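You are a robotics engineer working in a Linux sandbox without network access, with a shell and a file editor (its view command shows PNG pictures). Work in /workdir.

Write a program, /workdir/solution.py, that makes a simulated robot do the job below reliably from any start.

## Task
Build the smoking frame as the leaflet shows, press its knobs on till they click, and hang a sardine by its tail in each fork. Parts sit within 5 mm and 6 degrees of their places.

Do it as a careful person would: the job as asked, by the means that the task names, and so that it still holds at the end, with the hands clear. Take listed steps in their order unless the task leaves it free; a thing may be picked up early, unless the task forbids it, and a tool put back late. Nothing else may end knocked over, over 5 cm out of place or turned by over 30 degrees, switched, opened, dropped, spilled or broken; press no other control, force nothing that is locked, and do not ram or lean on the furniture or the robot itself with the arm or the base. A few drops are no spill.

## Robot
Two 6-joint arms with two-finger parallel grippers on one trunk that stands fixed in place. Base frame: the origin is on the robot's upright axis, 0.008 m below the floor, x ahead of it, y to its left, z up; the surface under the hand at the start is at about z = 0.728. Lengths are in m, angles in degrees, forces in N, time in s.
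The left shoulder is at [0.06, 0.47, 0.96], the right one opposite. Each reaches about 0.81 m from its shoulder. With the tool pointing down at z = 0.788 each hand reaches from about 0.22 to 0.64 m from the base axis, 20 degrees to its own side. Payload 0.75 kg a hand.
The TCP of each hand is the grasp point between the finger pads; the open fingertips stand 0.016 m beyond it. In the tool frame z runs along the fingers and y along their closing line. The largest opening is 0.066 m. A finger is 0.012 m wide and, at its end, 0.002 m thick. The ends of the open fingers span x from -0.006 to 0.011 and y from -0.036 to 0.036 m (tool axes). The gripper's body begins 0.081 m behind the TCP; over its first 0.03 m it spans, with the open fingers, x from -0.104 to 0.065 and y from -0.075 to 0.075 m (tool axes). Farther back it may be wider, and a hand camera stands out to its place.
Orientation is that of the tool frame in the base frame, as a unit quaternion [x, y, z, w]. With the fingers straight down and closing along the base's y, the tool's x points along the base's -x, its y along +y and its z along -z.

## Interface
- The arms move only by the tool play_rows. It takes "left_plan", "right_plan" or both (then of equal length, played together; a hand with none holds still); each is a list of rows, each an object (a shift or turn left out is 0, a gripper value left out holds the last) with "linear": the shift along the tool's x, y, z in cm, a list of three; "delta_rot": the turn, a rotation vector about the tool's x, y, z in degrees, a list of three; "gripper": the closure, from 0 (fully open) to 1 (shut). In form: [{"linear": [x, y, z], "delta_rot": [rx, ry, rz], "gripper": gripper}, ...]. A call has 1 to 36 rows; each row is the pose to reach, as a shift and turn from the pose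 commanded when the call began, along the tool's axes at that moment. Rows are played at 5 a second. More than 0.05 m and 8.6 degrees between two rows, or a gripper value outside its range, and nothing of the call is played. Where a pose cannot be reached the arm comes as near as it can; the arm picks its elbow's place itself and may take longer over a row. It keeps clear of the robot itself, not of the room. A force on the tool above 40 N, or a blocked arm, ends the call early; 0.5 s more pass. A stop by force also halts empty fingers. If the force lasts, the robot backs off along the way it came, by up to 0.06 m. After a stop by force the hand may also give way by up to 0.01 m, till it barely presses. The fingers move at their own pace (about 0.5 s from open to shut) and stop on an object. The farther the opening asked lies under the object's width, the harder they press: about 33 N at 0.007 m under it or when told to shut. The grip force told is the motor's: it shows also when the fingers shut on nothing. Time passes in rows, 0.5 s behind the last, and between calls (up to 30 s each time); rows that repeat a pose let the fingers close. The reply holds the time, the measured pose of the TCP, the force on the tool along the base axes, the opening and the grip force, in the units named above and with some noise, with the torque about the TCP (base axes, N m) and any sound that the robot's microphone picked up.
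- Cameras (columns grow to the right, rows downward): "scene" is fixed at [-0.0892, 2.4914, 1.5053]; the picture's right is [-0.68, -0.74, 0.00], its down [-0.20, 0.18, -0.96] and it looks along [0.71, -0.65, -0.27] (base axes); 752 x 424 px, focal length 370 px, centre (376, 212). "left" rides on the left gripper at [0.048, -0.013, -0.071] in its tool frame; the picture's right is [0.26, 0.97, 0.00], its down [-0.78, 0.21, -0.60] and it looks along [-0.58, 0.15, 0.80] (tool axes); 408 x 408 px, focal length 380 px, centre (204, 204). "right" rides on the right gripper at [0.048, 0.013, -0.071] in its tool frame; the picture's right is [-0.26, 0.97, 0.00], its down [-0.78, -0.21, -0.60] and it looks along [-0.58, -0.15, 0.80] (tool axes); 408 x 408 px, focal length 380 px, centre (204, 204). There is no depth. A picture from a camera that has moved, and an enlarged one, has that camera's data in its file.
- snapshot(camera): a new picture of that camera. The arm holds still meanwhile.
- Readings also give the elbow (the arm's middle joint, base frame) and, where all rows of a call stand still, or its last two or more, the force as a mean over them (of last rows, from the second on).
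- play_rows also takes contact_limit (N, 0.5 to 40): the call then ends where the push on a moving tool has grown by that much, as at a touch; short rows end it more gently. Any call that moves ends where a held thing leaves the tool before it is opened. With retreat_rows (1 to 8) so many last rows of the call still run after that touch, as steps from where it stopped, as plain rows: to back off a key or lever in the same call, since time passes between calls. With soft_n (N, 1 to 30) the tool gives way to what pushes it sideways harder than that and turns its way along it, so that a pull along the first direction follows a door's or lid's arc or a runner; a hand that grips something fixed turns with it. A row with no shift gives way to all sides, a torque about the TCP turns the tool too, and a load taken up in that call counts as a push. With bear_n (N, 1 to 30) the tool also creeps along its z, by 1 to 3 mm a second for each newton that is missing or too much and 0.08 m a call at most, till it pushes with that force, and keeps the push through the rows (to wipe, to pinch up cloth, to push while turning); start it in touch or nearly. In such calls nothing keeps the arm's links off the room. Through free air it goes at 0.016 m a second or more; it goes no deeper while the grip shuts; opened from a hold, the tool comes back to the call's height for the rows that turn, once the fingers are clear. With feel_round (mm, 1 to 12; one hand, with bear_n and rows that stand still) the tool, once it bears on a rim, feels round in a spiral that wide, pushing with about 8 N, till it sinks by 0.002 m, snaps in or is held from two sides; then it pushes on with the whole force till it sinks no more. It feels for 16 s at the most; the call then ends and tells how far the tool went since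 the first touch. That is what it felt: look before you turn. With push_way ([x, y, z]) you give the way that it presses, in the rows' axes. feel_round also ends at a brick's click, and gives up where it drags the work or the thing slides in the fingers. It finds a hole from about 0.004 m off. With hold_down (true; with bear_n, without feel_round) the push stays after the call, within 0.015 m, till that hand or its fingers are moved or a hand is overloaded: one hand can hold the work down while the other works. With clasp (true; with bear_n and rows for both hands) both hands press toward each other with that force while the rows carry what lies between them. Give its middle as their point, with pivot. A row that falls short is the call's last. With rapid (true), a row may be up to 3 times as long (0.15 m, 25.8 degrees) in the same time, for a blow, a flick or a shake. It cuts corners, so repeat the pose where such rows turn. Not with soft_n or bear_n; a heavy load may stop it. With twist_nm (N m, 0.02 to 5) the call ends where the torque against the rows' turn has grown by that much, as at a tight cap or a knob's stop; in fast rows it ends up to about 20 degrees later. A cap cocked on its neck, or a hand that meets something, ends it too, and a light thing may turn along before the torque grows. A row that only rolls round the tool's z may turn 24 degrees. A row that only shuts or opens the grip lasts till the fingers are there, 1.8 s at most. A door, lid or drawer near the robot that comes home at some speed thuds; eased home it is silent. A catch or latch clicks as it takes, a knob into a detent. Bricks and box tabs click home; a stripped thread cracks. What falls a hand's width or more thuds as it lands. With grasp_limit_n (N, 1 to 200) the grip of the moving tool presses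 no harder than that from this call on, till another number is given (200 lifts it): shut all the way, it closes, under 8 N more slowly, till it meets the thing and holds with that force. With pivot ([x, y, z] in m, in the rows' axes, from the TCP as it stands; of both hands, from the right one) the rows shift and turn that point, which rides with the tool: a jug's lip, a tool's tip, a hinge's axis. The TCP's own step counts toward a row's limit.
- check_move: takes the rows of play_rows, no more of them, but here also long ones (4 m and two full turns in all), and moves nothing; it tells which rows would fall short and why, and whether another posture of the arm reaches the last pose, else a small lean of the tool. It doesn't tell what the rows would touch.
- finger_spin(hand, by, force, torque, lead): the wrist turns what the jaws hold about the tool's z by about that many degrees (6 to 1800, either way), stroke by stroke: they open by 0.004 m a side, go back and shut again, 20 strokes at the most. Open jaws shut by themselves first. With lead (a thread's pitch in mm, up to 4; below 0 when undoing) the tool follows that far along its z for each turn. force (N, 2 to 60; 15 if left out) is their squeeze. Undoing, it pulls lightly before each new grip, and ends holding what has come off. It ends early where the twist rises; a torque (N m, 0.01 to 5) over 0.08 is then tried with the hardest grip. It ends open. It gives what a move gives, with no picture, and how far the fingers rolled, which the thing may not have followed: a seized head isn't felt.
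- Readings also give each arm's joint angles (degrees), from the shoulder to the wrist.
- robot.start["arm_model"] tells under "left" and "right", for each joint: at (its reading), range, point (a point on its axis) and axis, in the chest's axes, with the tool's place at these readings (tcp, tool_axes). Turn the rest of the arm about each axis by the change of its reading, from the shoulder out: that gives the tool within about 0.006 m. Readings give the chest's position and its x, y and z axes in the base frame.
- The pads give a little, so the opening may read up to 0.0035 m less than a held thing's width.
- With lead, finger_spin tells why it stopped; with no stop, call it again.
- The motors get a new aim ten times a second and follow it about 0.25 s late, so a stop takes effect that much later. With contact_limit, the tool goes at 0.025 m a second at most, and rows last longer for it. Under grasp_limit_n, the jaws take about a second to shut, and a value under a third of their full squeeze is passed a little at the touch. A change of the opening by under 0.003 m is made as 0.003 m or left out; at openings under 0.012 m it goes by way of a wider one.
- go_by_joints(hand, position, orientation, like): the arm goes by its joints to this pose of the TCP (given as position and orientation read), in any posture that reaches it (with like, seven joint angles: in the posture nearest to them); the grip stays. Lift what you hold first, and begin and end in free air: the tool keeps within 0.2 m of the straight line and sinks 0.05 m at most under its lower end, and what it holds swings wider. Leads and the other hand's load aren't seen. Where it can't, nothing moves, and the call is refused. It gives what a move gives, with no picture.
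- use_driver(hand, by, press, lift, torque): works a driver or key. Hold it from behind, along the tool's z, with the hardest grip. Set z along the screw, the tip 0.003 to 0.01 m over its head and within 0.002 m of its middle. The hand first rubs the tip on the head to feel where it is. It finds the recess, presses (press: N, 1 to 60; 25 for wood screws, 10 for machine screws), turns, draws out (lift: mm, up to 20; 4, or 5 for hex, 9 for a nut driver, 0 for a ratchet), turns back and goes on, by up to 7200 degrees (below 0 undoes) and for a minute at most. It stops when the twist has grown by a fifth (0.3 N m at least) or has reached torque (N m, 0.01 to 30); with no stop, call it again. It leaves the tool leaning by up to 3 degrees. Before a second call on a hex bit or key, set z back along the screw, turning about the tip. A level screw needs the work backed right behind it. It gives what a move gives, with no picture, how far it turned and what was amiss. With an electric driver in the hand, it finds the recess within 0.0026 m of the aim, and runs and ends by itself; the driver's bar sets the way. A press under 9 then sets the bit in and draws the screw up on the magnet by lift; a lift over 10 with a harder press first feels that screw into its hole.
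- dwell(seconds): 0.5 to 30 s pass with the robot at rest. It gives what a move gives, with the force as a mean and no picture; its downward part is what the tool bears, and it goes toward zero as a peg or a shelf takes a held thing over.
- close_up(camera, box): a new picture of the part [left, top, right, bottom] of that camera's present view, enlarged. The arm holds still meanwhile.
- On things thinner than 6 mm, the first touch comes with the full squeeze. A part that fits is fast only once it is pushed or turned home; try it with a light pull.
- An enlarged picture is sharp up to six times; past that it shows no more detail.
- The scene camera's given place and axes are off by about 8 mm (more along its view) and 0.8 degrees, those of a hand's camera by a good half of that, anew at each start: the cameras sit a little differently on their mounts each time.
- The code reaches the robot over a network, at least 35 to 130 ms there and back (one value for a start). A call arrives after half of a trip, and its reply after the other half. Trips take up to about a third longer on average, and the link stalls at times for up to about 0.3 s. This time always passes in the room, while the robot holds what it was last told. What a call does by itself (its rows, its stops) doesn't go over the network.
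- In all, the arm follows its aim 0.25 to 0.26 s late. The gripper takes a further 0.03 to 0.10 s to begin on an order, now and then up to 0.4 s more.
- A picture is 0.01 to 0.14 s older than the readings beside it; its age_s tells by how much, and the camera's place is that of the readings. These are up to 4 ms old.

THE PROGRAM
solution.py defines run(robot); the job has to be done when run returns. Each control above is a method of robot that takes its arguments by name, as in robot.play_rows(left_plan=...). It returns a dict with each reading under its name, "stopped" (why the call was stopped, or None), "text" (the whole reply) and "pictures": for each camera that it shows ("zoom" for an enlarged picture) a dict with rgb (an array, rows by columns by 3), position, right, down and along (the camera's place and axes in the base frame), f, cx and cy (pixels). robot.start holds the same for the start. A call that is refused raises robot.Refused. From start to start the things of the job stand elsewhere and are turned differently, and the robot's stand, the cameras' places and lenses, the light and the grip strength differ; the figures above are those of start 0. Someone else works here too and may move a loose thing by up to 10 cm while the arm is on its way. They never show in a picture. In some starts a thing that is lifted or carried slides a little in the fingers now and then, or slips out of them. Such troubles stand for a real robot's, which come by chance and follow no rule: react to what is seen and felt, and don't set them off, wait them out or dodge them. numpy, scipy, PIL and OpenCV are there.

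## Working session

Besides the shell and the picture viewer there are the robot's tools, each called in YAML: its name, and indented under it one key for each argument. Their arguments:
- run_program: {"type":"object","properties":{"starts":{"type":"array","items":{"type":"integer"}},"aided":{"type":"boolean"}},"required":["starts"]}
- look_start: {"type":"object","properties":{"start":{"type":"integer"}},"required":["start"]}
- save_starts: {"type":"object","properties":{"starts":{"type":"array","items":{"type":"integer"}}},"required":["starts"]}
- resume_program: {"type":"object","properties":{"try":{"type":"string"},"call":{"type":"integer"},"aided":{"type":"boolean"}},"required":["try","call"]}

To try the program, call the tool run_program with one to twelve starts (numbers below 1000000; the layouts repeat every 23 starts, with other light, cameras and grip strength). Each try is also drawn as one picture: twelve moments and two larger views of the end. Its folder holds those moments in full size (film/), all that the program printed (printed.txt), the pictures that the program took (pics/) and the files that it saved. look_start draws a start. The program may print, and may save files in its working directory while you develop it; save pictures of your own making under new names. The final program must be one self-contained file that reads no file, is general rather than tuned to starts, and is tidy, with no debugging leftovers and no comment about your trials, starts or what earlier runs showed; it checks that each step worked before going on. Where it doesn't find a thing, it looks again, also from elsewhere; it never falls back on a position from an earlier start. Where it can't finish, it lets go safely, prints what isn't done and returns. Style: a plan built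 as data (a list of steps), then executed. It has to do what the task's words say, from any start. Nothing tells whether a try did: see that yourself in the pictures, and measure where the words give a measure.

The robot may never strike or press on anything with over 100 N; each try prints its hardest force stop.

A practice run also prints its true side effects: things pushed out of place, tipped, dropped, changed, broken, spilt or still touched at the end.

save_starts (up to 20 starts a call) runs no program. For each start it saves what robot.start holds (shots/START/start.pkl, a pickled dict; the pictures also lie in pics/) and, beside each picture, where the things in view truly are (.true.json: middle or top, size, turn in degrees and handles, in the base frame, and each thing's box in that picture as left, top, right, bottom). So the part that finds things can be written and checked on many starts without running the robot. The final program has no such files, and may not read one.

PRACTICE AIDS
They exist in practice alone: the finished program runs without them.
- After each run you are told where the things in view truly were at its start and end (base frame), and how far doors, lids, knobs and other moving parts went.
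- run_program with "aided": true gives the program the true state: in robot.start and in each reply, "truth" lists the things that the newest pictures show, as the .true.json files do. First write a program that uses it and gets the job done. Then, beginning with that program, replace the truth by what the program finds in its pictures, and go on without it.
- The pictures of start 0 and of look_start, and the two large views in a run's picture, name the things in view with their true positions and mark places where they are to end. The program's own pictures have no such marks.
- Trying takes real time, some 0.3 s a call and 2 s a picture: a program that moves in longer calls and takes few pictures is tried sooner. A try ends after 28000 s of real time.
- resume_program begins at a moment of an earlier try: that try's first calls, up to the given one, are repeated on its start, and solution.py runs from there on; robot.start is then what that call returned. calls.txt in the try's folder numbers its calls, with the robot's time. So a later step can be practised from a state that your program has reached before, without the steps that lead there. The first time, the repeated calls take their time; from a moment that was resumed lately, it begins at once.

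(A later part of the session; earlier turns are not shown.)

```bash
cd /workdir && cat src/c_parts.py src/d_arm.py
```

```text
# ---------------------------------------------------------------------------
# The kinds of things and the ways to grip them, in millimetres
# ---------------------------------------------------------------------------

SOCKET_X, SOCKET_Y, SOCKET_TOP, PLATE_TOP = 190.0, 32.0, 36.6, 7.0
SEAT_X, SEAT_Y = 86.0, -10.5
POST_LENGTH, COLLAR, BAR_HEIGHT, KNOB_HEIGHT, TROUGH_HEIGHT = 235.0, 210.0, 8.0, 31.0, 24.0
FORKS = (-145, -87, -29, 29, 87, 145)
NECK = 63.4
GIRTH = [(-93.5, 2), (-88, 6.7), (-78, 11.3), (-62, 15.1), (-44, 17.3), (-26, 17.7), (-8, 17.1),
         (12, 14.8), (32, 10.9), (48, 7.2), (NECK, 3.4)]
CORNERS = ((1, 1), (-1, 1), (-1, -1), (1, -1))


def rounded(half_x, half_y, radius, z):
    return [(x * (half_x - radius) + radius * math.cos(a), y * (half_y - radius) + radius * math.sin(a), z)
            for k, (x, y) in enumerate(CORNERS) for a in (k + np.linspace(0, 1, 5)) * math.pi / 2]


def base_shape():
    """Origin under the plate's middle; x runs along it and the sockets stand on the +y side."""
    s = Shape()
    s.box((-209.4, -54.4, 0), (209.4, 54.4, PLATE_TOP))
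    s.path([(x * 209.4, y * 54.4, PLATE_TOP) for x, y in CORNERS], closed=True)
    for side in (1, -1):
        s.turned([(11, PLATE_TOP), (11, SOCKET_TOP), (7.4, SOCKET_TOP)], range(3), at=(side * SOCKET_X, SOCKET_Y))
        rim = [[(side * SEAT_X + x * half_x, SEAT_Y + y * half_y, PLATE_TOP + rise) for x, y in CORNERS]
               for half_x, half_y, rise in ((82, 29.2, 0), (83.8, 30.8, 6), (83.8, 30.8, 0))]
        for loop in rim:
            s.path(loop, closed=True)
        for k in range(4):
            s.solid([loop[j] for loop in rim for j in (k - 1, k)])
    return s


def post_shape():
    """Origin under the foot; z runs up to the pin."""
    s = Shape()
    s.turned([(4.9, 0), (6, 1.7), (6, COLLAR - 4), (10, COLLAR - 4), (10, COLLAR), (4, COLLAR),
              (4, POST_LENGTH - 4.4), (1.6, POST_LENGTH)], rings=(0, 3, 4, 7))
    return s


def knob_shape():
    """Origin under the hole; z runs up to the head."""
    s = Shape()
    s.turned([(12, 0), (12, 18), (14, 21), (14, 27), (10, KNOB_HEIGHT)], rings=(0, 2, 3, 4))
    return s


def trough_shape():
    """Origin under its middle; x runs along it."""
    s = Shape()
    s.path(rounded(80, 27, 6, TROUGH_HEIGHT), closed=True)
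    s.path(rounded(78.8, 25.8, 5, TROUGH_HEIGHT), closed=True)
    s.solid(rounded(80, 27, 6, TROUGH_HEIGHT)[::2] + rounded(78, 25, 6, 0)[::2])
    return s


def bar_shape():
    """Origin under the middle of the line through the eyes; the forks point to -y."""
    s = Shape()
    s.box((-181, -8, 0), (181, 8, BAR_HEIGHT))
    for y, z in itertools.product((-8, 8), (0, BAR_HEIGHT)):
        s.path([(-181, y, z), (181, y, z)])
    for x in (-SOCKET_X, SOCKET_X):
        s.turned([(4.4, 0), (12, 0), (12, BAR_HEIGHT), (4.4, BAR_HEIGHT)], range(4), at=(x, 0))
    for x, side in itertools.product(FORKS, (1, -1)):
        s.cone((x + side * 7.4, -8, 4.5), (x + side * 7.4, -44, 8.3), 1.8, 1.8, solid=False)
        s.cone((x + side * 7.4, -44, 8.3), (x + side * 12.8, -55, 9.6), 1.8, 1.8, solid=False)
    return s


def sardine_shape():
    """Origin in its middle; x runs to the tail and z through its flanks."""
    s = Shape()
    for (a, radius_a), (b, radius_b) in zip(GIRTH, GIRTH[1:]):
        s.cone((a, 0, 0), (b, 0, 0), radius_a, radius_b, flat=0.53)
    s.path([(NECK, 3.4, 0), (93.5, 17.3, 0), (80, 0, 0), (93.5, -17.3, 0), (NECK, -3.4, 0)])
    return s


def slab_shape(half_x, half_y, height):
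    s = Shape()
    s.path([(x * half_x, y * half_y, height) for x, y in CORNERS], closed=True)
    return s


def finger_shape(side):
    """One finger in the tool's frame, with the gripper shut."""
    s = Shape()
    tip = np.array([(8.2, 1.5, 16), (8.2, 0, 16), (-1.9, 0, 16), (-1.9, 1.5, 16)]) * (1, side, 1)
    waist = np.array([(17.5, 24, -33), (17.5, 5, -33), (-19.8, 5, -33), (-19.8, 24, -33)]) * (1, side, 1)
    root = np.array([(x, y, z) for x in (29, -30) for y in (7.5, 28) for z in (-50, -66)]) * (1, side, 1)
    s.solid([tip, waist])
    s.solid(np.vstack([waist, root]))
    s.path([(tip[0] + waist[0]) / 2, tip[0], tip[1], tip[2], waist[2]])
    return s


def hand_shape():
    """The gripper without its fingers, in the tool's frame."""
    s = Shape()
    for low, high in (((-33, -76, -118), (30, 76, -81)), ((-22, -62, -81), (20, 62, -62)),
                      ((-104, -26, -150), (-55, 26, -84)), ((25, -28, -100), (66, 28, -66)),
                      ((-58, -40, -230), (40, 40, -118))):
        s.box(low, high)
    return s


Grip = collections.namedtuple("Grip", "tool width opening cost")


def grips(point, way, across, width, depth, leans, room=10, cost=0.0):
    """Grips on a point from a way that leans about the closing line; the tips pass it by depth."""
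    return [Grip(pose(vec(*point) * MM, axes_zy(rot(across * lean * DEG) @ way, across * flip))
                 @ pose(vec(-2.5, 0, depth - 16) * MM),
                 width * MM, min(width + 2 * room, 66) * MM, cost + (lean / 45) ** 2)
            for lean in leans for flip in (1, -1)]


def both_ways(*values):
    return sorted({sign * value for value in values for sign in (1, -1)})


def post_grips():
    turns = [rot(EZ * a * DEG) for a in range(0, 360, 20)]
    return [grip for R in turns for z, cost in ((120, 0), (145, 1), (90, 1.5))
            for grip in grips((0, 0, z), -R[:, 0], R[:, 1], 12, 7, both_ways(0, 15, 30, 42), room=7, cost=cost)]


def knob_grips():
    turns = [rot(EZ * a * DEG) for a in range(0, 180, 20)]
    return [grip for R in turns
            for grip in grips((0, 0, 24), -EZ, R[:, 1], 28, 10, both_ways(0, 15, 30, 40, 50, 70, 90), room=8)]


def trough_grips():
    found = [grip for x in both_ways(0, 20, 40)
             for grip in grips((x, 0, 18), -EZ, EY, 54, 6, both_ways(0, 15, 30, 40, 48), cost=(x / 20) ** 2)]
    return found


def bar_grips():
    found = grips((0, 0, 4), -EZ, EY, 16, 5, both_ways(0, 15, 30, 40), room=7)
    for x in FORKS[2:4]:
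        found += grips((x, -19, 5.6), -EZ, EX, 18.4, 6, both_ways(0, 15, 30, 42), room=6, cost=2)
    return found


def sardine_grips():
    return [grip for way in (EZ, -EZ) for x, cost in ((-20, 0), (-35, 0.5), (0, 1))
            for grip in grips((x, 0, 0), way, EY, 2 * np.interp(x, *zip(*GIRTH)), 5.5,
                              both_ways(0, 10, 20, 30, 42), room=7, cost=cost)]


def beads(a, b, radius):
    """Balls along a line."""
    return [(*p, radius) for p in np.linspace(a, b, 2 + int(norm(vec(*a) - b) / max(1.5 * radius, 12)))]


class Kind:
    """Boxes cover a thing as an obstacle and balls as a load; squeeze is the grip it bears (N).

    Rests are the poses in which it lies on a flat top.
    """

    def __init__(self, name, shape, boxes, balls=(), grips=(), squeeze=200, rests=(np.eye(4),)):
        self.name, self.shape, self.boxes, self.grips, self.squeeze = name, shape, boxes, grips, squeeze
        self.rests = rests
        self.balls = np.array(balls, float).reshape(-1, 4) * MM


BASE = Kind("base", base_shape(),
            [((-210, -55, 0), (210, 55, PLATE_TOP))]
            + [((x - 11, SOCKET_Y - 11, 0), (x + 11, SOCKET_Y + 11, SOCKET_TOP)) for x in both_ways(SOCKET_X)],
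            [(x, y, PLATE_TOP, 0) for x in (-210, 210) for y in (-55, 55)] + [(0, 0, PLATE_TOP, 0)]
            + [(x, SOCKET_Y, SOCKET_TOP - 11, 11) for x in both_ways(SOCKET_X)])
POST = Kind("post", post_shape(),
            [((-6, -6, 0), (6, 6, POST_LENGTH)), ((-10, -10, COLLAR - 4), (10, 10, COLLAR))],
            beads((0, 0, 6), (0, 0, POST_LENGTH - 6), 6) + [(0, 0, COLLAR - 2, 10)], post_grips(),
            rests=[offset(-POST_LENGTH / 2, 0, 8) @ spin(EY, 90)])
TROUGH = Kind("trough", trough_shape(), [((-80, -27, 0), (80, 27, TROUGH_HEIGHT))],
              beads((-69, -16, 12), (69, -16, 12), 13) + beads((-69, 16, 12), (69, 16, 12), 13), trough_grips())
BAR = Kind("fork bar", bar_shape(),
           [((-202, -12, 0), (202, 12, BAR_HEIGHT))] + [((x - 14, -56, 2), (x + 14, 0, 11)) for x in FORKS],
           beads((-194, 0, 5), (194, 0, 5), 8) + [(x + d, -50, 8, 6) for x in FORKS for d in (-10, 10)], bar_grips())
KNOB = Kind("knob", knob_shape(), [((-14, -14, 0), (14, 14, KNOB_HEIGHT))],
            [(0, 0, 12, 14), (0, 0, 20, 15)], knob_grips())
SARDINE = Kind("sardine", sardine_shape(),
               [((-94, -18, -9), (20, 18, 9)), ((20, -14, -7), (70, 14, 7)), ((70, -18, -2), (94, 18, 2))],
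               [(x, y, 0, 9) for x in range(-60, 21, 20) for y in (-8, 8)] + [(-82, 0, 0, 9), (40, 0, 0, 8)]
               + [(NECK, 0, 0, 4), (91, -15, 0, 3), (91, 15, 0, 3)], sardine_grips(), squeeze=6.5,
               rests=[offset(z=9.4)])
CRADLE = Kind("cradle", Shape(), [((-80, -22, 0), (80, 22, 4))] + [((x - 8, -15, 0), (x + 8, 15, 18)) for x in (-66, 66)])
REST = Kind("bar rest", Shape(), [((-124, -8, 0), (124, 8, 5))] + [((x - 9, -18, 0), (x + 9, 18, 14)) for x in (-115, 115)])
BOARD = Kind("board", slab_shape(102.5, 97.5, 10), [((-103, -98, 0), (103, 98, 10))],
             [(x, y, 5, 5) for x in both_ways(0, 45, 90) for y in both_ways(0, 43, 86)])
LEAFLET = Kind("leaflet", Shape(), [((-215, -100, 0), (215, 100, 270))])

HAND = hand_shape()
FINGERS = {side: finger_shape(side) for side in (1, -1)}
FINGER_INSIDE = [(6.8, 0.3, 14.5), (-1, 0, 14.5), (3, 0, 14.5), (-4.5, 1.2, 4), (-10, 2.7, -11), (10, 4.5, 6), (13, 11.5, -9)]
FINGER_OUTSIDE = [(7.5, -1, 18), (-2.8, -1, 17), (3, -1, 17.5), (-7.8, 0.5, 4), (-13.3, 2, -11), (12, 7.5, 6), (15, 14.5, -9)]


class Thing:
    def __init__(self, kind, where):
        self.kind, self.pose = kind, where
        self.fitted = False
        self.grip = None

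    def blocks(self):
        return [block(self.pose, low, high) for low, high in self.kind.boxes]

    def balls(self, where=None):
        balls = self.kind.balls
        return np.column_stack([apply(self.pose if where is None else where, balls[:, :3]), balls[:, 3]])

    def load(self):
        return self.balls(inv(self.grip.tool))

    def around(self, x, y, z, radius):
        """Points that span a ball about one of the thing's points, in millimetres."""
        return self.point(x, y, z) + np.vstack([np.eye(3), -np.eye(3)]) * radius * MM

    def extent(self, margin=15):
        """Points that span the whole thing."""
        corners = np.array(self.kind.boxes, float).reshape(-1, 3)
        return apply(self.pose, np.array(list(itertools.product(*zip(corners.min(0) - margin, corners.max(0) + margin)))) * MM)

    def point(self, x, y, z):
        return apply(self.pose, vec(x, y, z) * MM)

    @property
    def middle(self):
        return self.balls()[:, :3].mean(0)


# ---------------------------------------------------------------------------
# One arm: its readings, its calibration and moves that allow for soft joints
# ---------------------------------------------------------------------------

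class Trouble(Exception):
    """A step did not work; it may be tried again."""


class Stopped(Trouble):
    """A move ended early."""


class Lost(Trouble):
    """A thing is not where it was expected."""

    def __init__(self, thing):
        super().__init__(f"the {thing.kind.name} is not to be seen where it was expected")
        self.thing = thing


class Arm:
    """Poses and postures here are true ones; only the rows sent are in the motors' terms."""

    OPEN = 0.066
    STIFFNESS = vec(43, 265, 227, 78, 37, 10)   # of each joint, N m a radian
    # The arm's unknown errors, each with the size to be expected of it.
    DOUBT = np.r_[
        [4 * MM] * 3, [0.5 * DEG] * 3,        # 0: the camera's shift and turn on its mount
        vec(2, 1.5, 1.5, 4, 3, 4) * DEG,      # 6: the joints' offsets
        vec(0.05, 0.05, 0.2, 0.2) * DEG,      # 12: how the four loaded joints give under a torque
        [4 * MM] * 3, [0.4 * DEG] * 2,        # 16: the shoulder's shift and lean
        [1 * MM] * 3]                         # 21: the links' lengths and sideways offset

    def __init__(self, robot, side):
        start = robot.start
        model = start["arm_model"][side]
        self.robot, self.side = robot, side
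        self.kin = self.nominal = Kinematics(model, vec(*start["chest position"]))
        self.motors = np.array(model["at"])[Kinematics.JOINTS] * DEG
        self.stated_mount = inv(self.nominal.forward(self.motors)) @ self.stated_camera(start["pictures"][side])
        self.errors = np.zeros(len(self.DOUBT))
        self.read(start)
        self.band_shift = np.zeros((2, 6))
        self.aim = self.motors + self.band(self.motors).mean(0)
        self.command = self.nominal.forward(self.aim)
        self.command_known = False
        self.held, self.bound_for = None, []
        self.lens = self.develop(start["pictures"][side])

    @staticmethod
    def stated_camera(data):
        u, _, v = np.linalg.svd(np.column_stack([data["right"], data["down"], data["along"]]))
        return pose(data["position"], u @ v)

    def read(self, reply):
        """Take the readings over; the tool's pose sharpens the rounded joint angles."""
        q = np.array(reply[self.side + "_joint angles"])[Kinematics.JOINTS] * DEG
        T, J = self.nominal.forward(q), self.nominal.jacobian(q)
        turn = rotvec(Rotation.from_quat(reply[self.side + "_orientation"]).as_matrix() @ T[:3, :3].T)
        miss = np.r_[reply[self.side + "_position"] - T[:3, 3], turn, np.zeros(6)]
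        weight = 1 / np.r_[[0.12 * MM] * 3, [0.07 * DEG] * 3, [0.03 * DEG] * 6]
        self.motors = q + np.linalg.lstsq(np.vstack([J, np.eye(6)]) * weight[:, None], miss * weight, rcond=None)[0]
        self.width = reply[self.side + "_width"]
        self.force = vec(*reply[self.side + "_wrist_force"])
        self.heard = reply["text"]

    def weight(self, q):
        """The torque of the arm's own weight about each joint."""
        T, points, axes = self.nominal.chain(q)
        torque = np.zeros(6)
        for mass, centre, joints in ((0.8, (points[1] + points[2]) / 2, 2), (0.75, (points[2] + points[3]) / 2, 3),
                                     (0.8, apply(T, (-0.01, 0, -0.11)), 6)):
            lever = centre - points[:joints]
            torque[:joints] += 9.81 * mass * (lever[:, 0] * axes[:joints, 1] - lever[:, 1] * axes[:joints, 0])
        return torque

    def band(self, q):
        """How far each joint's aim has to be from it to move it down and up, against weight and friction."""
        torque = self.weight(q)
        sag = torque * vec(0, 0.16, 0.17, 0.7, 0.38, 0)
        friction = np.abs(torque) * 0.07 + vec(0.29, 0.21, 0.22, 0.1, 0.08, 0.27)
        return np.array([-sag - friction, -sag + friction]) * DEG + self.band_shift

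    def feel_band(self, before, aims):
        """Shift the bands by how far the joints fell short of where these aims should have dragged them."""
        low, high = self.band(self.motors)
        expected = before
        for aim in aims:
            expected = np.clip(expected, aim - high, aim - low)
        short = np.clip(expected - self.motors, -0.6 * DEG, 0.6 * DEG)
        upward = aims[-1] - self.motors > (low + high) / 2
        self.band_shift += short * np.where([~upward, upward], 0.3, 0.2)
        middle = self.band_shift.mean(0)
        self.band_shift = middle + np.clip(self.band_shift - middle, -0.1 * (high - low), 0.1 * (high - low))

    def misreading(self, motors, errors):
        return errors[6:12] + np.r_[0, errors[12:16], 0] * self.weight(motors)

    def steady(self, q):
        """Whether the arm's weight takes up the play of its shoulder."""
        return self.weight(q)[1] > 2.0

    def body(self, errors):
        return self.nominal.altered(errors[16:19], errors[19:21], errors[21:24])

    def learn(self, errors):
        self.errors, self.kin = errors, self.body(errors)

    def mount(self, errors=None):
        errors = self.errors if errors is None else errors
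        return pose(self.stated_mount[:3, 3] + errors[:3], rot(errors[3:6]) @ self.stated_mount[:3, :3])

    def camera(self, motors, errors):
        return self.body(errors).forward(motors + self.misreading(motors, errors)) @ self.mount(errors)

    @property
    def q(self):
        return self.motors + self.misreading(self.motors, self.errors)

    @property
    def tool(self):
        return self.kin.forward(self.q)

    # -- pictures

    def finger_place(self, side, width, errors=None):
        return inv(self.mount(errors)) @ pose((0, side * width / 2, 0))

    def develop(self, data):
        """The picture, whose stated place also tells the joint angles more finely than the readings."""
        picture = Picture(data, None)
        finer = self.nominal.nearest(self.stated_camera(data) @ inv(self.stated_mount), self.motors, -4 * DEG)
        if finer is not None and np.abs(finer - self.motors).max() < 3 * DEG:
            self.motors = finer
        picture.arm, picture.motors, picture.width = self, self.motors, self.width
        return self.register(picture)

    def register(self, picture):
        """Give a picture its camera's pose and the fingers' places by the present calibration."""
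        picture.camera, picture.opening = self.camera(picture.motors, self.errors), None
        picture.screens = [(FINGERS[side], self.finger_place(side, picture.width), 1.2 * MM) for side in FINGERS]
        return picture

    def snapshot(self):
        return self.develop(self.robot.snapshot(camera=self.side)["pictures"][self.side])

    def close_up(self, points, border=6):
        """An enlarged picture of the part of the view in which the points show."""
        pixels = self.lens.pixels(apply(inv(self.tool @ self.mount()), points))
        low, high = pixels.min(0) - border, pixels.max(0) + border
        full = self.lens.size.min()
        side = max((high - low).max(), full / 6)
        if side > 0.8 * full:
            return self.snapshot()
        corner = np.clip((low + high - side) / 2, 0, self.lens.size - side).astype(int)
        box = corner.tolist() + (corner + int(side)).tolist()
        return self.develop(self.robot.close_up(camera=self.side, box=box)["pictures"]["zoom"])

    # -- moves

    def send(self, aims, grip=None, free=True, **options):
        """Play the motors' aims as rows, in free air or not; returns why they were stopped, if they were."""
        before = self.motors
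        for first in range(0, len(aims), 36):
            part = aims[first:first + 36]
            poses = [self.nominal.forward(aim) for aim in part]
            rows = []
            for T in poses:
                step = inv(self.command) @ T
                rows.append({"linear": (step[:3, 3] * 100).tolist(), "delta_rot": (rotvec(step) / DEG).tolist()})
                if grip is not None:
                    rows[-1]["gripper"] = float(np.clip(1 - grip / self.OPEN, 0, 1))
            try:
                reply = self.robot.play_rows(**{self.side + "_plan": rows}, **options)
            except self.robot.Refused as refusal:
                raise Trouble(f"a move was refused: {refusal}") from refusal
            self.read(reply)
            stopped = reply["stopped"] or ("out of reach" if "out of reach" in self.heard else None)
            self.track([self.aim] + part, stopped)
            if stopped:
                return stopped
        if free:
            self.feel_band(before, aims)
        return None

    def track(self, aims, stopped):
        """Keep count of the commanded pose, from which the next rows are measured."""
        measured = self.nominal.forward(self.motors)
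        self.aim = aims[-1]
        if stopped and "row's line" in stopped:
            line = [a + t * (b - a) for a, b in zip(aims, aims[1:]) for t in np.linspace(0, 1, 8)]
            self.aim = min(line, key=lambda aim: gap(self.nominal.forward(aim), measured)[0])
        elif stopped or gap(self.nominal.forward(self.aim), measured)[0] > 0.06:
            self.aim = self.motors
        self.command = self.nominal.forward(self.aim)
        self.command_known = self.command_known and self.aim is aims[-1]

    def by_joints(self, aim):
        """In free air, command an aim absolutely; this also gets through the straight wrist."""
        T = self.nominal.forward(aim)
        try:
            reply = self.robot.go_by_joints(
                hand=self.side, position=T[:3, 3].tolist(), like=np.insert(aim / DEG, 2, 0).tolist(),
                orientation=Rotation.from_matrix(T[:3, :3]).as_quat().tolist())
        except self.robot.Refused:
            return self.send(list(np.linspace(self.aim, aim, 8)[1:]))
        self.read(reply)
        self.command_known = True
        self.track([self.aim, aim], reply["stopped"])
        return reply["stopped"]

    def go(self, postures, grip=None):
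        """Go through postures in free air."""
        pace = (0.025, 5 * DEG) if self.held else ()
        for bent, run in itertools.groupby(filled([self.q] + postures), lambda q: abs(q[4]) > 12 * DEG):
            run = list(run)
            for leg in [run] if bent else np.array_split(run, 1 + len(run) // 20):
                stopped = self.follow(leg, *pace, grip=grip) if bent else self.by_joints(self.aim_for(leg[-1]))
                if stopped:
                    raise Stopped(stopped)
        if np.abs(self.q - postures[-1]).max() > 8 * DEG:
            raise Stopped("the arm came to another posture")
        if not self.command_known:
            self.by_joints(self.aim)

    def aim_for(self, q, lead=0):
        """The aim that brings the arm to a posture, with each joint moving down (-1), up (1) or neither."""
        motors = q - self.misreading(q - self.misreading(q, self.errors), self.errors)
        low, high = self.band(motors)
        return motors + low + (high - low) * (1 + lead) / 2

    def lead(self):
        low, high = self.band(self.motors)
        return np.clip(2 * (self.aim - self.motors - low) / (high - low) - 1, -1, 1)

    def follow(self, postures, step=0.035, turn=7 * DEG, grip=None, **options):
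        """Go through the postures, easing in and out, with sag and friction allowed for."""
        dense = filled([self.q] + list(postures))
        poses = [self.kin.forward(q) for q in dense]
        rows = np.cumsum([0] + [max(vec(*gap(a, b)) / (step, turn)) + 1e-9 for a, b in zip(poses, poses[1:])])
        count = math.ceil(rows[-1]) + 2
        pace = np.minimum(1, np.minimum(np.arange(count) + 1, count - np.arange(count)) / 3)
        marks = np.r_[0, np.cumsum(pace)] / pace.sum() * rows[-1]
        path = np.column_stack([np.interp(marks, rows, dense[:, j]) for j in range(6)])
        lead, aims = self.lead(), []
        for before, q in zip(path, path[1:]):
            lead = np.clip(lead + np.clip((q - before) / (0.06 * DEG), -1.2, 1.2), -1, 1)
            aims.append(self.aim_for(q, lead))
        return self.send(aims + aims[-1:] * 2, grip, **options)

    def straight(self, poses, like=None):
        """The postures along straight lines through the poses, or None where they jump or end."""
        q = self.q if like is None else like
        postures = []
        for A, B in zip([self.kin.forward(q)] + list(poses), poses):
            count = math.ceil(max(vec(*gap(A, B)) / (0.008, 3 * DEG)) + 1e-6)
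            for k in range(count):
                following = self.kin.nearest(between(A, B, (k + 1) / count), q, DEG)
                if following is None or np.abs(following - q).max() > 25 * DEG:
                    return None
                q = following
                postures.append(q)
        return postures

    def line(self, *poses, step=0.008, turn=3 * DEG, grip=None, free=True):
        postures = self.straight(poses)
        if postures is None:
            raise Trouble("a straight move is out of reach")
        stopped = self.follow(postures, step, turn, grip, free=free)
        if stopped:
            raise Stopped(stopped)

    def settle(self, goal, slack=(1, 1, 2), twist_slack=(1, 1, 1), point=(0, 0, 0), frame=np.eye(3), tries=7):
        """Nudge single joints till the tool's point is at its goal within slack (mm, degrees)."""
        scale = 1 / np.r_[vec(*slack) * MM, vec(*twist_slack) * DEG]
        to_frame = np.kron(np.eye(2), frame.T) * scale[:, None]
        scatter = vec(0.06, 0.1, 0.14, 0.15, 0.17, 0.14) * DEG
        for attempt in range(tries + 1):
            tool, J = self.tool, self.kin.jacobian(self.q)
            J[:3] += np.cross(J[3:].T, tool[:3, :3] @ point).T
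            J = to_frame @ J
            miss = to_frame @ np.r_[apply(goal, point) - apply(tool, point), rotvec(goal[:3, :3] @ tool[:3, :3].T)]
            if np.abs(miss).max() <= 1 or attempt == tries:
                break
            choices = []
            for used in map(np.array, list(itertools.product((0, 1), repeat=6))[1:]):
                move = np.linalg.solve((J * used).T @ (J * used) + np.eye(6) / (4 * DEG) ** 2, (J * used).T @ miss)
                choices.append((np.sum((J @ move - miss) ** 2) + np.sum((J * scatter * used) ** 2), move))
            move = min(choices, key=lambda choice: choice[0])[1]
            move = move / max(1, np.abs(move).max() / (2 * DEG))
            lead = np.where(np.abs(move) > 0.02 * DEG, np.sign(move), np.clip(self.lead(), -0.4, 0.4))
            stopped = self.send([self.aim_for(self.q + move, lead)] * 3)
            if stopped:
                raise Stopped(stopped)
        return np.abs(miss).max()

    def bear(self, force, rest):
        """From the aim at rest, lean on what the tool touches with this force, and ease off again."""
        strain = self.kin.jacobian(self.q)[:3].T @ force / self.STIFFNESS
        self.send([rest + share * strain for share in (0.2, 0.4, 0.6, 0.75, 0.9, 1, 1, 1)], free=False)
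        heard = self.heard
        print('   bear', force, self.force, self.tool[:3, 3], self.width)  # DEBUG
        self.send(list(np.linspace(self.aim, rest, 5)) + [rest], free=False)
        print('   rest', self.force, self.tool[:3, 3])  # DEBUG
        return heard + self.heard

    def open(self, width=OPEN):
        self.send([self.aim] * 4, width, free=False)

    def shut(self, force=200):
        self.send([self.aim] * 6, 0.0, free=False, grasp_limit_n=force)
```

```bash
cd /workdir && cat src/e_room.py src/f_survey.py
```

```text
# ---------------------------------------------------------------------------
# The room: what the arms have to keep clear of, and ways through it
# ---------------------------------------------------------------------------

def gripper_balls():
    """Balls (x, y, z, radius, share of the opening) that cover the gripper in the tool's frame."""
    balls = []
    for side in (1, -1):
        for xs, y, z, r in (((-1, 3, 7.4), 0.8, 15, 1.1), ((-1.5, 7), 2.5, 10, 2.1), ((-3, 7), 4.8, 2, 3.5),
                            ((-6, 8), 7.8, -9, 5.5), ((-9, 8), 12.5, -25, 8.5), ((-15, 12), 16, -42, 11),
                            ((-19, 0, 18), 18, -58, 12), ((-10, 8), 18, -76, 13)):
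            balls += [(x, side * y, z, r, side * 500) for x in xs]
    balls += [(x, y, -100, 20, 0) for x in (-15, 12) for y in (-58, -29, 0, 29, 58)]
    balls += [(-84, y, z, 22, 0) for y in (-8, 8) for z in (-105, -130)]
    balls += [(-50, 0, -135, 25, 0), (0, 0, -140, 38, 0), (0, 0, -195, 42, 0), (54, -13, -80, 15, 0), (54, 13, -80, 15, 0)]
    return np.array(balls, float) * MM


def block(T, low, high):
    """An obstacle: a box given by two corners (mm) in the frame T."""
    low, high = vec(*low) * MM, vec(*high) * MM
    return inv(T @ pose((low + high) / 2)), np.abs(high - low) / 2


class Room:
    GRIPPER = gripper_balls()
    TRUNK_FRONT, TRUNK_TOP = 0.18, 0.833
    TRUNK = [block(pose((TRUNK_FRONT, 0, TRUNK_TOP)), (-580, -620, -58), (0, 620, 0)),
             block(np.eye(4), (-300, -90, 833), (-90, 90, 1600))]
    CLUTTER = 0.03          # a thing of this height may lie anywhere
    BACKMOST = -45 * DEG    # how far a shoulder may lean back

    def __init__(self, arms):
        self.arms = arms
        self.table = 0.722
        self.things = []
        self.unknown = [block(pose((0, 0, self.table)), (590, -1500, 0), (1500, 1500, 280)),
                        block(pose((0, 0, self.table)), (0, -1500, 0), (1500, 1500, 80))]
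        self.rng = np.random.default_rng(0)

    def other(self, arm):
        return next(a for a in self.arms if a is not arm)

    def hand_balls(self, tool, width):
        centres = self.GRIPPER[:, :3] + np.outer(self.GRIPPER[:, 4], EY) * width
        return np.column_stack([apply(tool, centres), self.GRIPPER[:, 3]])

    def balls(self, arm, q, width, load=None):
        tool, points, _ = arm.kin.chain(q)
        links = np.vstack([np.linspace(points[1], points[2], 7)[2:], np.linspace(points[2], points[3], 9)[1:]])
        balls = [self.hand_balls(tool, width), np.column_stack([links, np.full(len(links), 0.042)])]
        if load is not None:
            balls.append(np.column_stack([apply(tool, load[:, :3]), load[:, 3]]))
        return np.vstack(balls)

    def gauge(self, arm=None, without=(), floor=0.0):
        """A function that tells how much room some balls have; with an arm, the other arm counts."""
        blocks = self.TRUNK + self.unknown + [b for t in self.things if t not in without for b in t.blocks()]
        frames, halves = (np.array(part) for part in zip(*blocks))
        if arm is not None:
            other = self.other(arm)
            rival = np.vstack([self.balls(other, q, other.width) for q in [other.q] + other.bound_for])

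        def room(balls):
            local = balls[:, :3] @ frames[:, :3, :3].transpose(0, 2, 1) + frames[:, None, :3, 3]
            outside = np.abs(local) - halves[:, None]
            distance = (norm(np.maximum(outside, 0)) + np.minimum(outside.max(2), 0)).min(0)
            distance = np.minimum(distance, balls[:, 2] - self.table - floor)
            if arm is not None:
                distance = np.minimum(distance, (cdist(balls[:, :3], rival[:, :3]) - rival[:, 3]).min(1) - 0.02)
            return (distance - balls[:, 3]).min()
        return room

    def route(self, arm, goal, margin=0.03):
        """Postures that lead the arm, with what it holds, to the goal; None if no way is found."""
        gauge = self.gauge(arm, [arm.held], self.CLUTTER)
        load = arm.held.load() if arm.held else None
        start = arm.q

        def room(q):
            return gauge(self.balls(arm, q, arm.width if arm.held else arm.OPEN, load))
        ends = [(q, room(q) - 2 * MM) for q in (start, goal)]

        def free(a, b):
            steps = np.linspace(a, b, 2 + int(np.abs((b - a) * (1, 1, 1, 0.5, 0.5, 0.4)).max() / (1.5 * DEG)))
            for q in self.rng.permutation(steps):
                needed = min([margin] + [has + 0.04 * np.abs(q - end).max() for end, has in ends])
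                if room(q) < needed:
                    return False
            return True

        def raised(q, by):
            for inward in (0, 0.4, 1):
                T = arm.kin.forward(q)
                shift = by * (EZ + inward * unit((arm.kin.shoulder - T[:3, 3]) * (1, 1, 0)))
                higher = arm.kin.nearest(shifted(T, shift), q, DEG)
                if higher is not None and np.abs(higher - q).max() < 70 * DEG and higher[1] > self.BACKMOST:
                    return higher
            return np.r_[q[0], max(q[1] - 2 * by, self.BACKMOST), q[2:]]

        def candidates():
            yield [goal]
            for by in (0.04, 0.08, 0.14, 0.22, 0.3):
                yield from ([raised(start, by), goal], [raised(goal, by), goal],
                            [raised(start, by), raised(goal, by), goal])
            for _ in range(150):
                a, b = (raised(q, self.rng.uniform(0, 0.25)) for q in (start, goal))
                ways = [a + t * (b - a) + (self.rng.normal(size=6) * (15, 15, 15, 20, 15, 20) - (0, 20, 0, 0, 0, 0)) * DEG
                        for t in np.sort(self.rng.uniform(0, 1, self.rng.integers(1, 3)))]
                if all(arm.kin.slack(q) > 8 * DEG and abs(q[4]) > 15 * DEG and q[1] > self.BACKMOST for q in ways):
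                    yield from (ways + [goal], [a] + ways + [b, goal])

        return next((way for way in candidates() if all(free(a, b) for a, b in zip([start] + way, way))), None)


# ---------------------------------------------------------------------------
# Looking: calibration of both arms on the frame's base, and finding the things
# ---------------------------------------------------------------------------

def greenness(rgb):
    """1 on the table's green mat, 0 on grey, white and black things."""
    r, g, b = np.moveaxis(rgb, -1, 0)
    return np.clip(((2 * g - r - b) / (r + g + b + 20) - 0.08) / 0.1, 0, 1)


def sharpness(lens, camera, points):
    """How well a camera sees these points on the table, from 0 to 1."""
    rays = camera[:3, 3] - points
    over_trunk = points[..., 0] + rays[..., 0] * (Room.TRUNK_TOP - points[..., 2]) / rays[..., 2] > Room.TRUNK_FRONT
    steep_and_near = np.clip(rays[..., 2] / norm(rays), 0, 1) * np.minimum(0.42 / norm(rays), 1)
    return lens.shows(apply(inv(camera), points)) * over_trunk * steep_and_near ** 2


class Chart:
    """A grid on the table, onto which pictures are projected."""

    WAYS = np.array([(math.cos(k * math.pi / 12), math.sin(k * math.pi / 12), 0) for k in range(12)])

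    def __init__(self, low, high, cell):
        self.low, self.cell = vec(*low), cell
        self.xy = np.stack(np.meshgrid(*(np.arange(a, b, cell) for a, b in zip(low, high)), indexing="ij"), -1)

    def points(self, z):
        return np.dstack([self.xy, np.full(self.xy.shape[:2], z)])

    def plain(self, pictures, z):
        """On a plane, 1 where something covers the mat, -1 where the mat shows and 0 where unseen."""
        weights = [sharpness(p, p.camera, self.points(z)) for p in pictures]
        total = sum((1 - 2 * greenness(p.sample(p.project(self.points(z))))) * w for p, w in zip(pictures, weights))
        return (total / (sum(weights) + 1e-3)).astype(np.float32)

    def patches(self, plain, half_size, count):
        """The places and turns of the likeliest rectangles of this size that have mat round them."""
        reach = math.ceil((norm(half_size) + 0.03) / self.cell)
        grid = np.stack(np.meshgrid(*[np.arange(-reach, reach + 1) * self.cell] * 2, indexing="ij"), -1)
        yaws, scores = np.arange(0, 180, 4) * DEG, []
        for yaw in yaws:
            out = (np.abs(grid @ rot(EZ * yaw)[:2, :2]) - half_size).max(2) / MM
            inner, outer = out < -3, (out > 6) & (out < 26)
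            kernel = (inner / inner.sum() - outer / outer.sum()).astype(np.float32)
            scores.append(cv2.filter2D(plain, -1, kernel, borderType=cv2.BORDER_CONSTANT))
        return [(x, y, yaw) for _, x, y, yaw in self.peaks(np.max(scores, 0), yaws[np.argmax(scores, 0)], 0.06, count)]

    def peaks(self, scores, yaws, apart, count):
        """The highest scores, each with its place and its turn."""
        tops = np.argwhere(scores >= ndimage.maximum_filter(scores, 2 * round(apart / self.cell) + 1))
        tops = tops[np.argsort(-scores[tuple(tops.T)])[:count]]
        return [(scores[i, j], *self.xy[i, j], yaws[i, j]) for i, j in tops]

    def matches(self, pictures, kind, rest, count):
        """The likeliest poses, each with its score, of a thing that lies in this pose, shifted and turned."""
        eye = apply(inv(rest), 9 * EZ)
        points, steps = kind.shape.outline(eye)
        length = norm((steps @ rest[:3, :3].T)[:, :2]) * ~kind.shape.hides(eye, points)
        keep = np.searchsorted(np.cumsum(length), (np.arange(90) + 0.5) / 90 * length.sum())
        points, steps = apply(rest, points[keep]), steps[keep] @ rest[:3, :3].T
        inside = np.resize(apply(rest, kind.balls[:, :3]), (25, 3))
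        z, radius = np.percentile(points[:, 2], 70), norm(points[:, :2]).max()
        edges, pad = self.edges(pictures, z), math.ceil(radius / self.cell) + 1
        layers = np.pad([*(edges - 0.6 * edges.mean(0)), 0.5 * self.plain(pictures, z)], ((0, 0), (pad, pad), (pad, pad)))
        rows, columns = self.xy.shape[:2]
        best, yaws = np.full((2, rows, columns), -1e9, np.float32)
        for yaw in np.arange(0, 2 * math.pi, 1.3 * self.cell / radius):
            ways = np.round((np.arctan2(steps[:, 1], steps[:, 0]) + yaw) * 12 / math.pi).astype(int) % 12
            cells = np.round(np.vstack([points, inside]) @ rot(-EZ * yaw) / self.cell).astype(int) + pad
            total = np.zeros_like(best)
            for (i, j, _), k in itertools.zip_longest(cells, ways, fillvalue=12):
                total += layers[k, i:i + rows, j:j + columns]
            yaws[total > best] = yaw
            best = np.maximum(best, total)
        return [(score / len(points), flat_pose(x, y, 0, yaw) @ rest) for score, x, y, yaw in self.peaks(best, yaws, 0.012, count)]

    def edges(self, pictures, z):
        """For twelve ways on a plane, how much the pictures agree that an edge runs that way through each cell."""
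        points = self.points(z)
        total, weights = np.zeros((12,) + points.shape[:2], np.float32), 0.15
        for p in pictures:
            weight = sharpness(p, p.camera, points)
            cells = np.nonzero(weight > 0.1)
            seen = apply(inv(p.camera), points[cells]).astype(np.float32)
            if len(seen):
                maps = p.edge_maps(max(1, round(0.7 * self.cell * p.f / np.median(seen[:, 2]))))
                u, v = (p.pixels(seen) + 0.5).astype(int).T
                for k, way in enumerate(self.WAYS @ p.camera[:3, :3]):
                    du, dv = (way[:2] - seen[:, :2] * (way[2] / seen[:, 2:])).T
                    across = np.round(np.arctan2(-du, dv) * (12 / math.pi)).astype(int) % 12
                    total[k][cells] += weight[cells] * maps[across, v, u]
                weights = weights + weight * (weight > 0.1)
        return (total / weights).astype(np.float32)


class Lookout:
    PARKED = vec(-15, -35, 95, 0, 95, 0) * DEG
    JITTER = np.repeat((0.2 * MM, 0.04 * DEG), 3)
    VIEWS = 10

    def __init__(self, robot):
        self.robot = robot
        self.arms = [Arm(robot, "left"), Arm(robot, "right")]
        self.room = Room(self.arms)
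        self.rng = np.random.default_rng(1)
        self.album = [arm.lens for arm in self.arms]

    def travel(self, arm, goal):
        """Take the arm to a posture through free air."""
        way = self.room.route(arm, goal)
        if way is None:
            raise Trouble(f"no free way for the {arm.side} arm")
        arm.go(way, None if arm.held else arm.OPEN)

    def park(self, arm):
        if np.abs(arm.q - self.PARKED).max() > 10 * DEG:
            self.travel(arm, self.PARKED)

    def viewpoints(self, arm, target, distances, steepest=90, flattest=40, count=150):
        """Free postures from which the camera sees the target above the fingers."""
        gauge, found = self.room.gauge(arm, floor=Room.CLUTTER), []
        for _ in range(count * 25):
            rise = math.asin(self.rng.uniform(math.sin(flattest * DEG), math.sin(steepest * DEG)))
            back = rot(EZ * self.rng.uniform(0, 2 * math.pi)) @ vec(math.cos(rise), 0, math.sin(rise))
            R = axes_zy(-back, self.rng.normal(size=3)) @ rot(-EX * 9 * DEG)
            tool = pose(target + back * self.rng.uniform(*distances), R) @ inv(arm.mount())
            for q in arm.kin.solutions(tool, 10 * DEG):
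                if abs(q[4]) > 22 * DEG and abs(q[3]) < 110 * DEG and arm.steady(q) and gauge(self.room.balls(arm, q, arm.OPEN)) > 0.05:
                    found.append(q)
            if len(found) >= count:
                break
        return found

    def fit_fingers(self, arm):
        """Find how the camera sits on its mount from where the fingers show."""
        pictures = [p for p in self.album if p.arm is arm]

        def sightings(shift):
            return [Sighting(p, FINGERS[side], lambda x, p=p, side=side: arm.finger_place(side, p.width, x + shift))
                    for p in pictures for side in FINGERS]

        for p in pictures:
            p.screens = []
        rim = np.array([(x, side * y, z) for side in (1, -1) for x, y, z in FINGER_INSIDE + FINGER_OUTSIDE]) * MM
        rim[:, 1] += np.repeat((0.5, -0.5), len(rim) // 2) * pictures[0].width
        sign = np.tile([1] * len(FINGER_INSIDE) + [-1] * len(FINGER_OUTSIDE), 2)
        light = np.log(np.max([p.smooth.max(2) for p in pictures], 0) + 10).clip(0, 4.7)
        shifts = np.array(list(itertools.product(np.arange(-14, 14.1, 1.0), repeat=3))) * MM
        pixels = pictures[0].pixels(apply(inv(arm.stated_mount), rim - shifts[:, None]))
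        shift = np.r_[shifts[np.argmin(pictures[0].sample(pixels, light) @ sign)], 0, 0, 0]
        x, _ = refine(sightings(shift), np.zeros(6), arm.DOUBT[:6] * (1, 1, 1, 0.2, 0.2, 0.2), (6, 4, 2.5, 1.5, 1))
        arm.errors[:6] = x + shift
        for p in pictures:
            arm.register(p)

    def fit_base(self, picture, guess, reach):
        """The base as this picture alone shows it, looked for within reach pixels of the guess."""
        start, fits = inv(picture.camera) @ guess, []
        for roll in np.arange(-(reach // 15), reach // 15 + 1) * 2.5 * DEG:
            T = pose(rotation=rot(unit(start[:3, 3]) * roll)) @ start
            shift, _ = slide([Sighting(picture, BASE.shape, lambda x: T)], None, reach)
            T = pose(rotation=picture.swing(T[:3, 3], shift)) @ T
            fit = Sighting(picture, BASE.shape, lambda x, T=T: T @ twist(x))
            fit.x, _ = refine([fit], np.zeros(6), np.repeat((0.01, 0.04), 3) * min(1, reach / 20),
                              (4, 2.5, 1.5, 1.0, 0.7)[2 * (reach < 6):])
            fit.agreed = fit.support(fit.x, 0.7)
            fit.score = fit.agreed.sum() / (len(fit.agreed) + 40)
            fit.found = picture.camera @ fit.place(fit.x)
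            fits.append(fit)
        return max(fits, key=lambda fit: fit.score)

    def spot_base(self, picture):
        """The best fit of the base among the plate-sized patches on the mat in one picture."""
        chart = Chart((0.15, -1.0), (1.0, 1.0), 0.005)
        plain = chart.plain([picture], self.room.table + PLATE_TOP * MM)
        fits = [self.fit_base(picture, flat_pose(x, y, self.room.table, yaw + flip), 15)
                for x, y, yaw in chart.patches(plain, vec(0.21, 0.055), 3) for flip in (0, math.pi)]
        return max(fits, key=lambda fit: fit.score)

    @staticmethod
    def discord(fit):
        """A function that tells, in six sigmas, how far errors and a base's place are from a fit."""
        p, use = fit.picture, np.flatnonzero(fit.agreed > 0.4)[::2]
        T = fit.place(fit.x)
        lands = p.pixels(apply(T, fit.points[use]))

        def misses(S):
            return ((p.pixels(apply(S, fit.points[use])) - lands) * fit.normal[use]).sum(1)
        ways, rates, _ = np.linalg.svd(slopes(lambda x: misses(twist(x) @ T), np.zeros(6), Lookout.JITTER), full_matrices=False)
        weights = (ways / np.hypot(rates, 1.0)).T
        return lambda x: weights @ misses(inv(p.arm.camera(p.motors, x[:-4])) @ flat_pose(*x[-4:]))

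    def unknowns(self, arm):
        """Where the arm's errors and the base's place stand among all unknowns."""
        n = len(Arm.DOUBT)
        return np.r_[np.arange(n) + n * self.arms.index(arm), np.arange(4) + 2 * n]

    def adjust(self, fits, base):
        """Solve for both arms' errors and the base's place; returns it and the remaining doubt."""
        doubt = np.r_[Arm.DOUBT, Arm.DOUBT, 0.05, 0.05, 0.015, 0.2]
        guess = np.r_[np.zeros(len(doubt) - 4), base[:2, 3], self.room.table, yaw_of(base)]
        x = np.r_[self.arms[0].errors, self.arms[1].errors, base[:3, 3], yaw_of(base)]
        tips = np.array([(4, 33, 15), (4, -33, 15)]) * MM
        terms = [(fit.picture.arm, self.discord(fit)) for fit in fits]
        terms += [(arm, lambda x, arm=arm: (apply(arm.mount(x) @ inv(arm.seen_mount), tips) - tips).ravel() / (0.3 * MM))
                  for arm in self.arms]
        for _ in range(6):
            rates = [slopes(term, x[self.unknowns(arm)], doubt[self.unknowns(arm)]) for arm, term in terms]
            misses = [term(x[self.unknowns(arm)]) for arm, term in terms]
            step = None
            for _ in range(6):
                H, g = np.eye(len(x)), (guess - x) / doubt
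                for (arm, _), J, miss in zip(terms, rates, misses):
                    index = self.unknowns(arm)
                    trust = 1 if step is None else 1 / (1 + np.mean((miss + J @ step[index]) ** 2) / 4)
                    H[np.ix_(index, index)] += trust * J.T @ J
                    g[index] -= trust * J.T @ miss
                step = np.linalg.solve(H, g)
            x = x + step * doubt
            if np.abs(step).max() < 0.3:
                break
        self.misses = [np.sqrt(np.mean(term(x[self.unknowns(arm)]) ** 2)) for arm, term in terms]  # DEBUG
        for arm in self.arms:
            arm.learn(x[self.unknowns(arm)][:-4])
        for picture in self.album:
            picture.arm.register(picture)
        return flat_pose(*x[-4:]), np.linalg.inv(H) * np.outer(doubt, doubt)

    def telling_view(self, arm, candidates, base, covariance):
        """The candidate posture whose picture of the base is least foreseeable, and by how many pixels."""
        index = self.unknowns(arm)
        spread = np.linalg.cholesky(covariance[np.ix_(index, index)])
        x, zero = np.r_[arm.errors, base[:3, 3], yaw_of(base)], np.zeros(len(index))
        lens, rated = arm.lens, []
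        for k in self.rng.permutation(len(candidates))[:40]:
            q = candidates[k]

            def pixels(y):
                e = x + spread @ y
                return lens.pixels(apply(inv(arm.camera(q - x[6:12], e[:-4])) @ flat_pose(*e[-4:]), BASE.balls[:, :3])).ravel()
            J = slopes(pixels, zero, zero + 1)
            blur = math.sqrt(np.mean(np.sum(J ** 2, 1)))
            gain = np.linalg.slogdet(np.eye(len(J)) + J @ J.T / 0.4 ** 2)[1]
            rated.append((gain - 0.4 * np.abs(q - arm.q).max(), k, blur))
        _, k, blur = max(rated)
        return candidates.pop(k), blur

    def find_base(self):
        """Look over the table from above till a picture shows the base well."""
        fits = []
        for y in (0.12, 0.4, -0.1, 0.25):
            for arm in self.arms:
                side = np.sign(arm.kin.shoulder[1])
                eye = vec(0.27, side * max(y, 0.2), self.room.table + 0.48)
                view = vec(0.56, side * y, self.room.table) - eye
                tool = pose(eye, axes_zy(view, EX) @ rot(-EX * 7 * DEG)) @ inv(arm.mount())
                self.travel(arm, arm.kin.nearest(tool, self.PARKED))
                self.album.append(arm.snapshot())
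                self.fit_fingers(arm)
                fits.append(self.spot_base(self.album[-1]))
            best = max(fits, key=lambda fit: fit.score)
            if best.score > 0.55:
                break
        if best.score < 0.4:
            raise Trouble("the frame's base is not to be seen")
        return best

    def calibrate(self):
        """Look at the base from many postures, which shows the arms' errors and the table's height."""
        fits = [self.find_base()]
        for arm in self.arms:
            arm.seen_mount = arm.mount()
        base, covariance = self.adjust(fits, flat_pose(*fits[0].found[:2, 3], self.room.table, yaw_of(fits[0].found)))
        for arm in sorted(self.arms, key=lambda a: a is not fits[0].picture.arm):
            self.park(self.room.other(arm))
            far = max(0.6, norm(base[:3, 3] - arm.kin.shoulder) - 0.25)
            candidates = self.viewpoints(arm, base[:3, 3], (0.3, far), flattest=20, count=300)
            candidates.sort(key=lambda q: -min(6, arm.lens.shows(apply(inv(arm.kin.forward(q) @ arm.mount()) @ base, BASE.balls[:, :3])).sum()))
            del candidates[120:]
            for _ in range(min(self.VIEWS, len(candidates))):
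                q, blur = self.telling_view(arm, candidates, base, covariance)
                try:
                    self.travel(arm, q)
                except Trouble:
                    continue
                self.album.append(arm.snapshot())
                fit = self.fit_base(self.album[-1], base, int(np.clip(3 * blur, 8, 75)))
                if fit.score > 0.45:
                    fits.append(fit)
                    base, covariance = self.adjust(fits, base)
            self.fit_fingers(arm)
            arm.seen_mount = arm.mount()
            base, covariance = self.adjust(fits, base)
        fits = [self.fit_base(picture, base, 4) for picture in self.album[2:]]
        fits = [fit for fit in fits if fit.score > 0.45]
        base, _ = self.adjust(fits, base)
        print(np.round(self.misses, 1), base[:3, 3], yaw_of(base) / DEG)
        self.room.table = base[2, 3]
        return base

    def sweep(self, points, views):
        """Take pictures till these points on the table are each seen well two or three times."""
        wanted, pictures = np.full(len(points), 2.2), []
        for arm in self.arms:
            other = self.room.other(arm)
            own = norm(points - arm.kin.shoulder) < norm(points - other.kin.shoulder)
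            if not (wanted * own).any():
                continue
            self.park(other)
            targets = points[self.rng.choice(np.flatnonzero(own), 30)]
            postures = [q for target in targets for q in self.viewpoints(arm, target, (0.33, 0.6), flattest=42, count=6)]
            seen = np.array([sharpness(arm.lens, arm.kin.forward(q) @ arm.mount(), points) for q in postures])
            for _ in range(min(len(postures), math.ceil(views * own.mean()))):
                gains = np.minimum(seen, wanted) @ (wanted * (0.4 + own))
                k = np.argmax(gains / (1 + 0.08 * np.abs(np.array(postures) - arm.q).max(1)))
                if gains[k] < 0.02 * len(points):
                    break
                with contextlib.suppress(Trouble):
                    self.travel(arm, postures[k])
                    pictures.append(arm.snapshot())
                    wanted = np.maximum(wanted - seen[k], 0)
                seen[k] = 0
        return pictures
```

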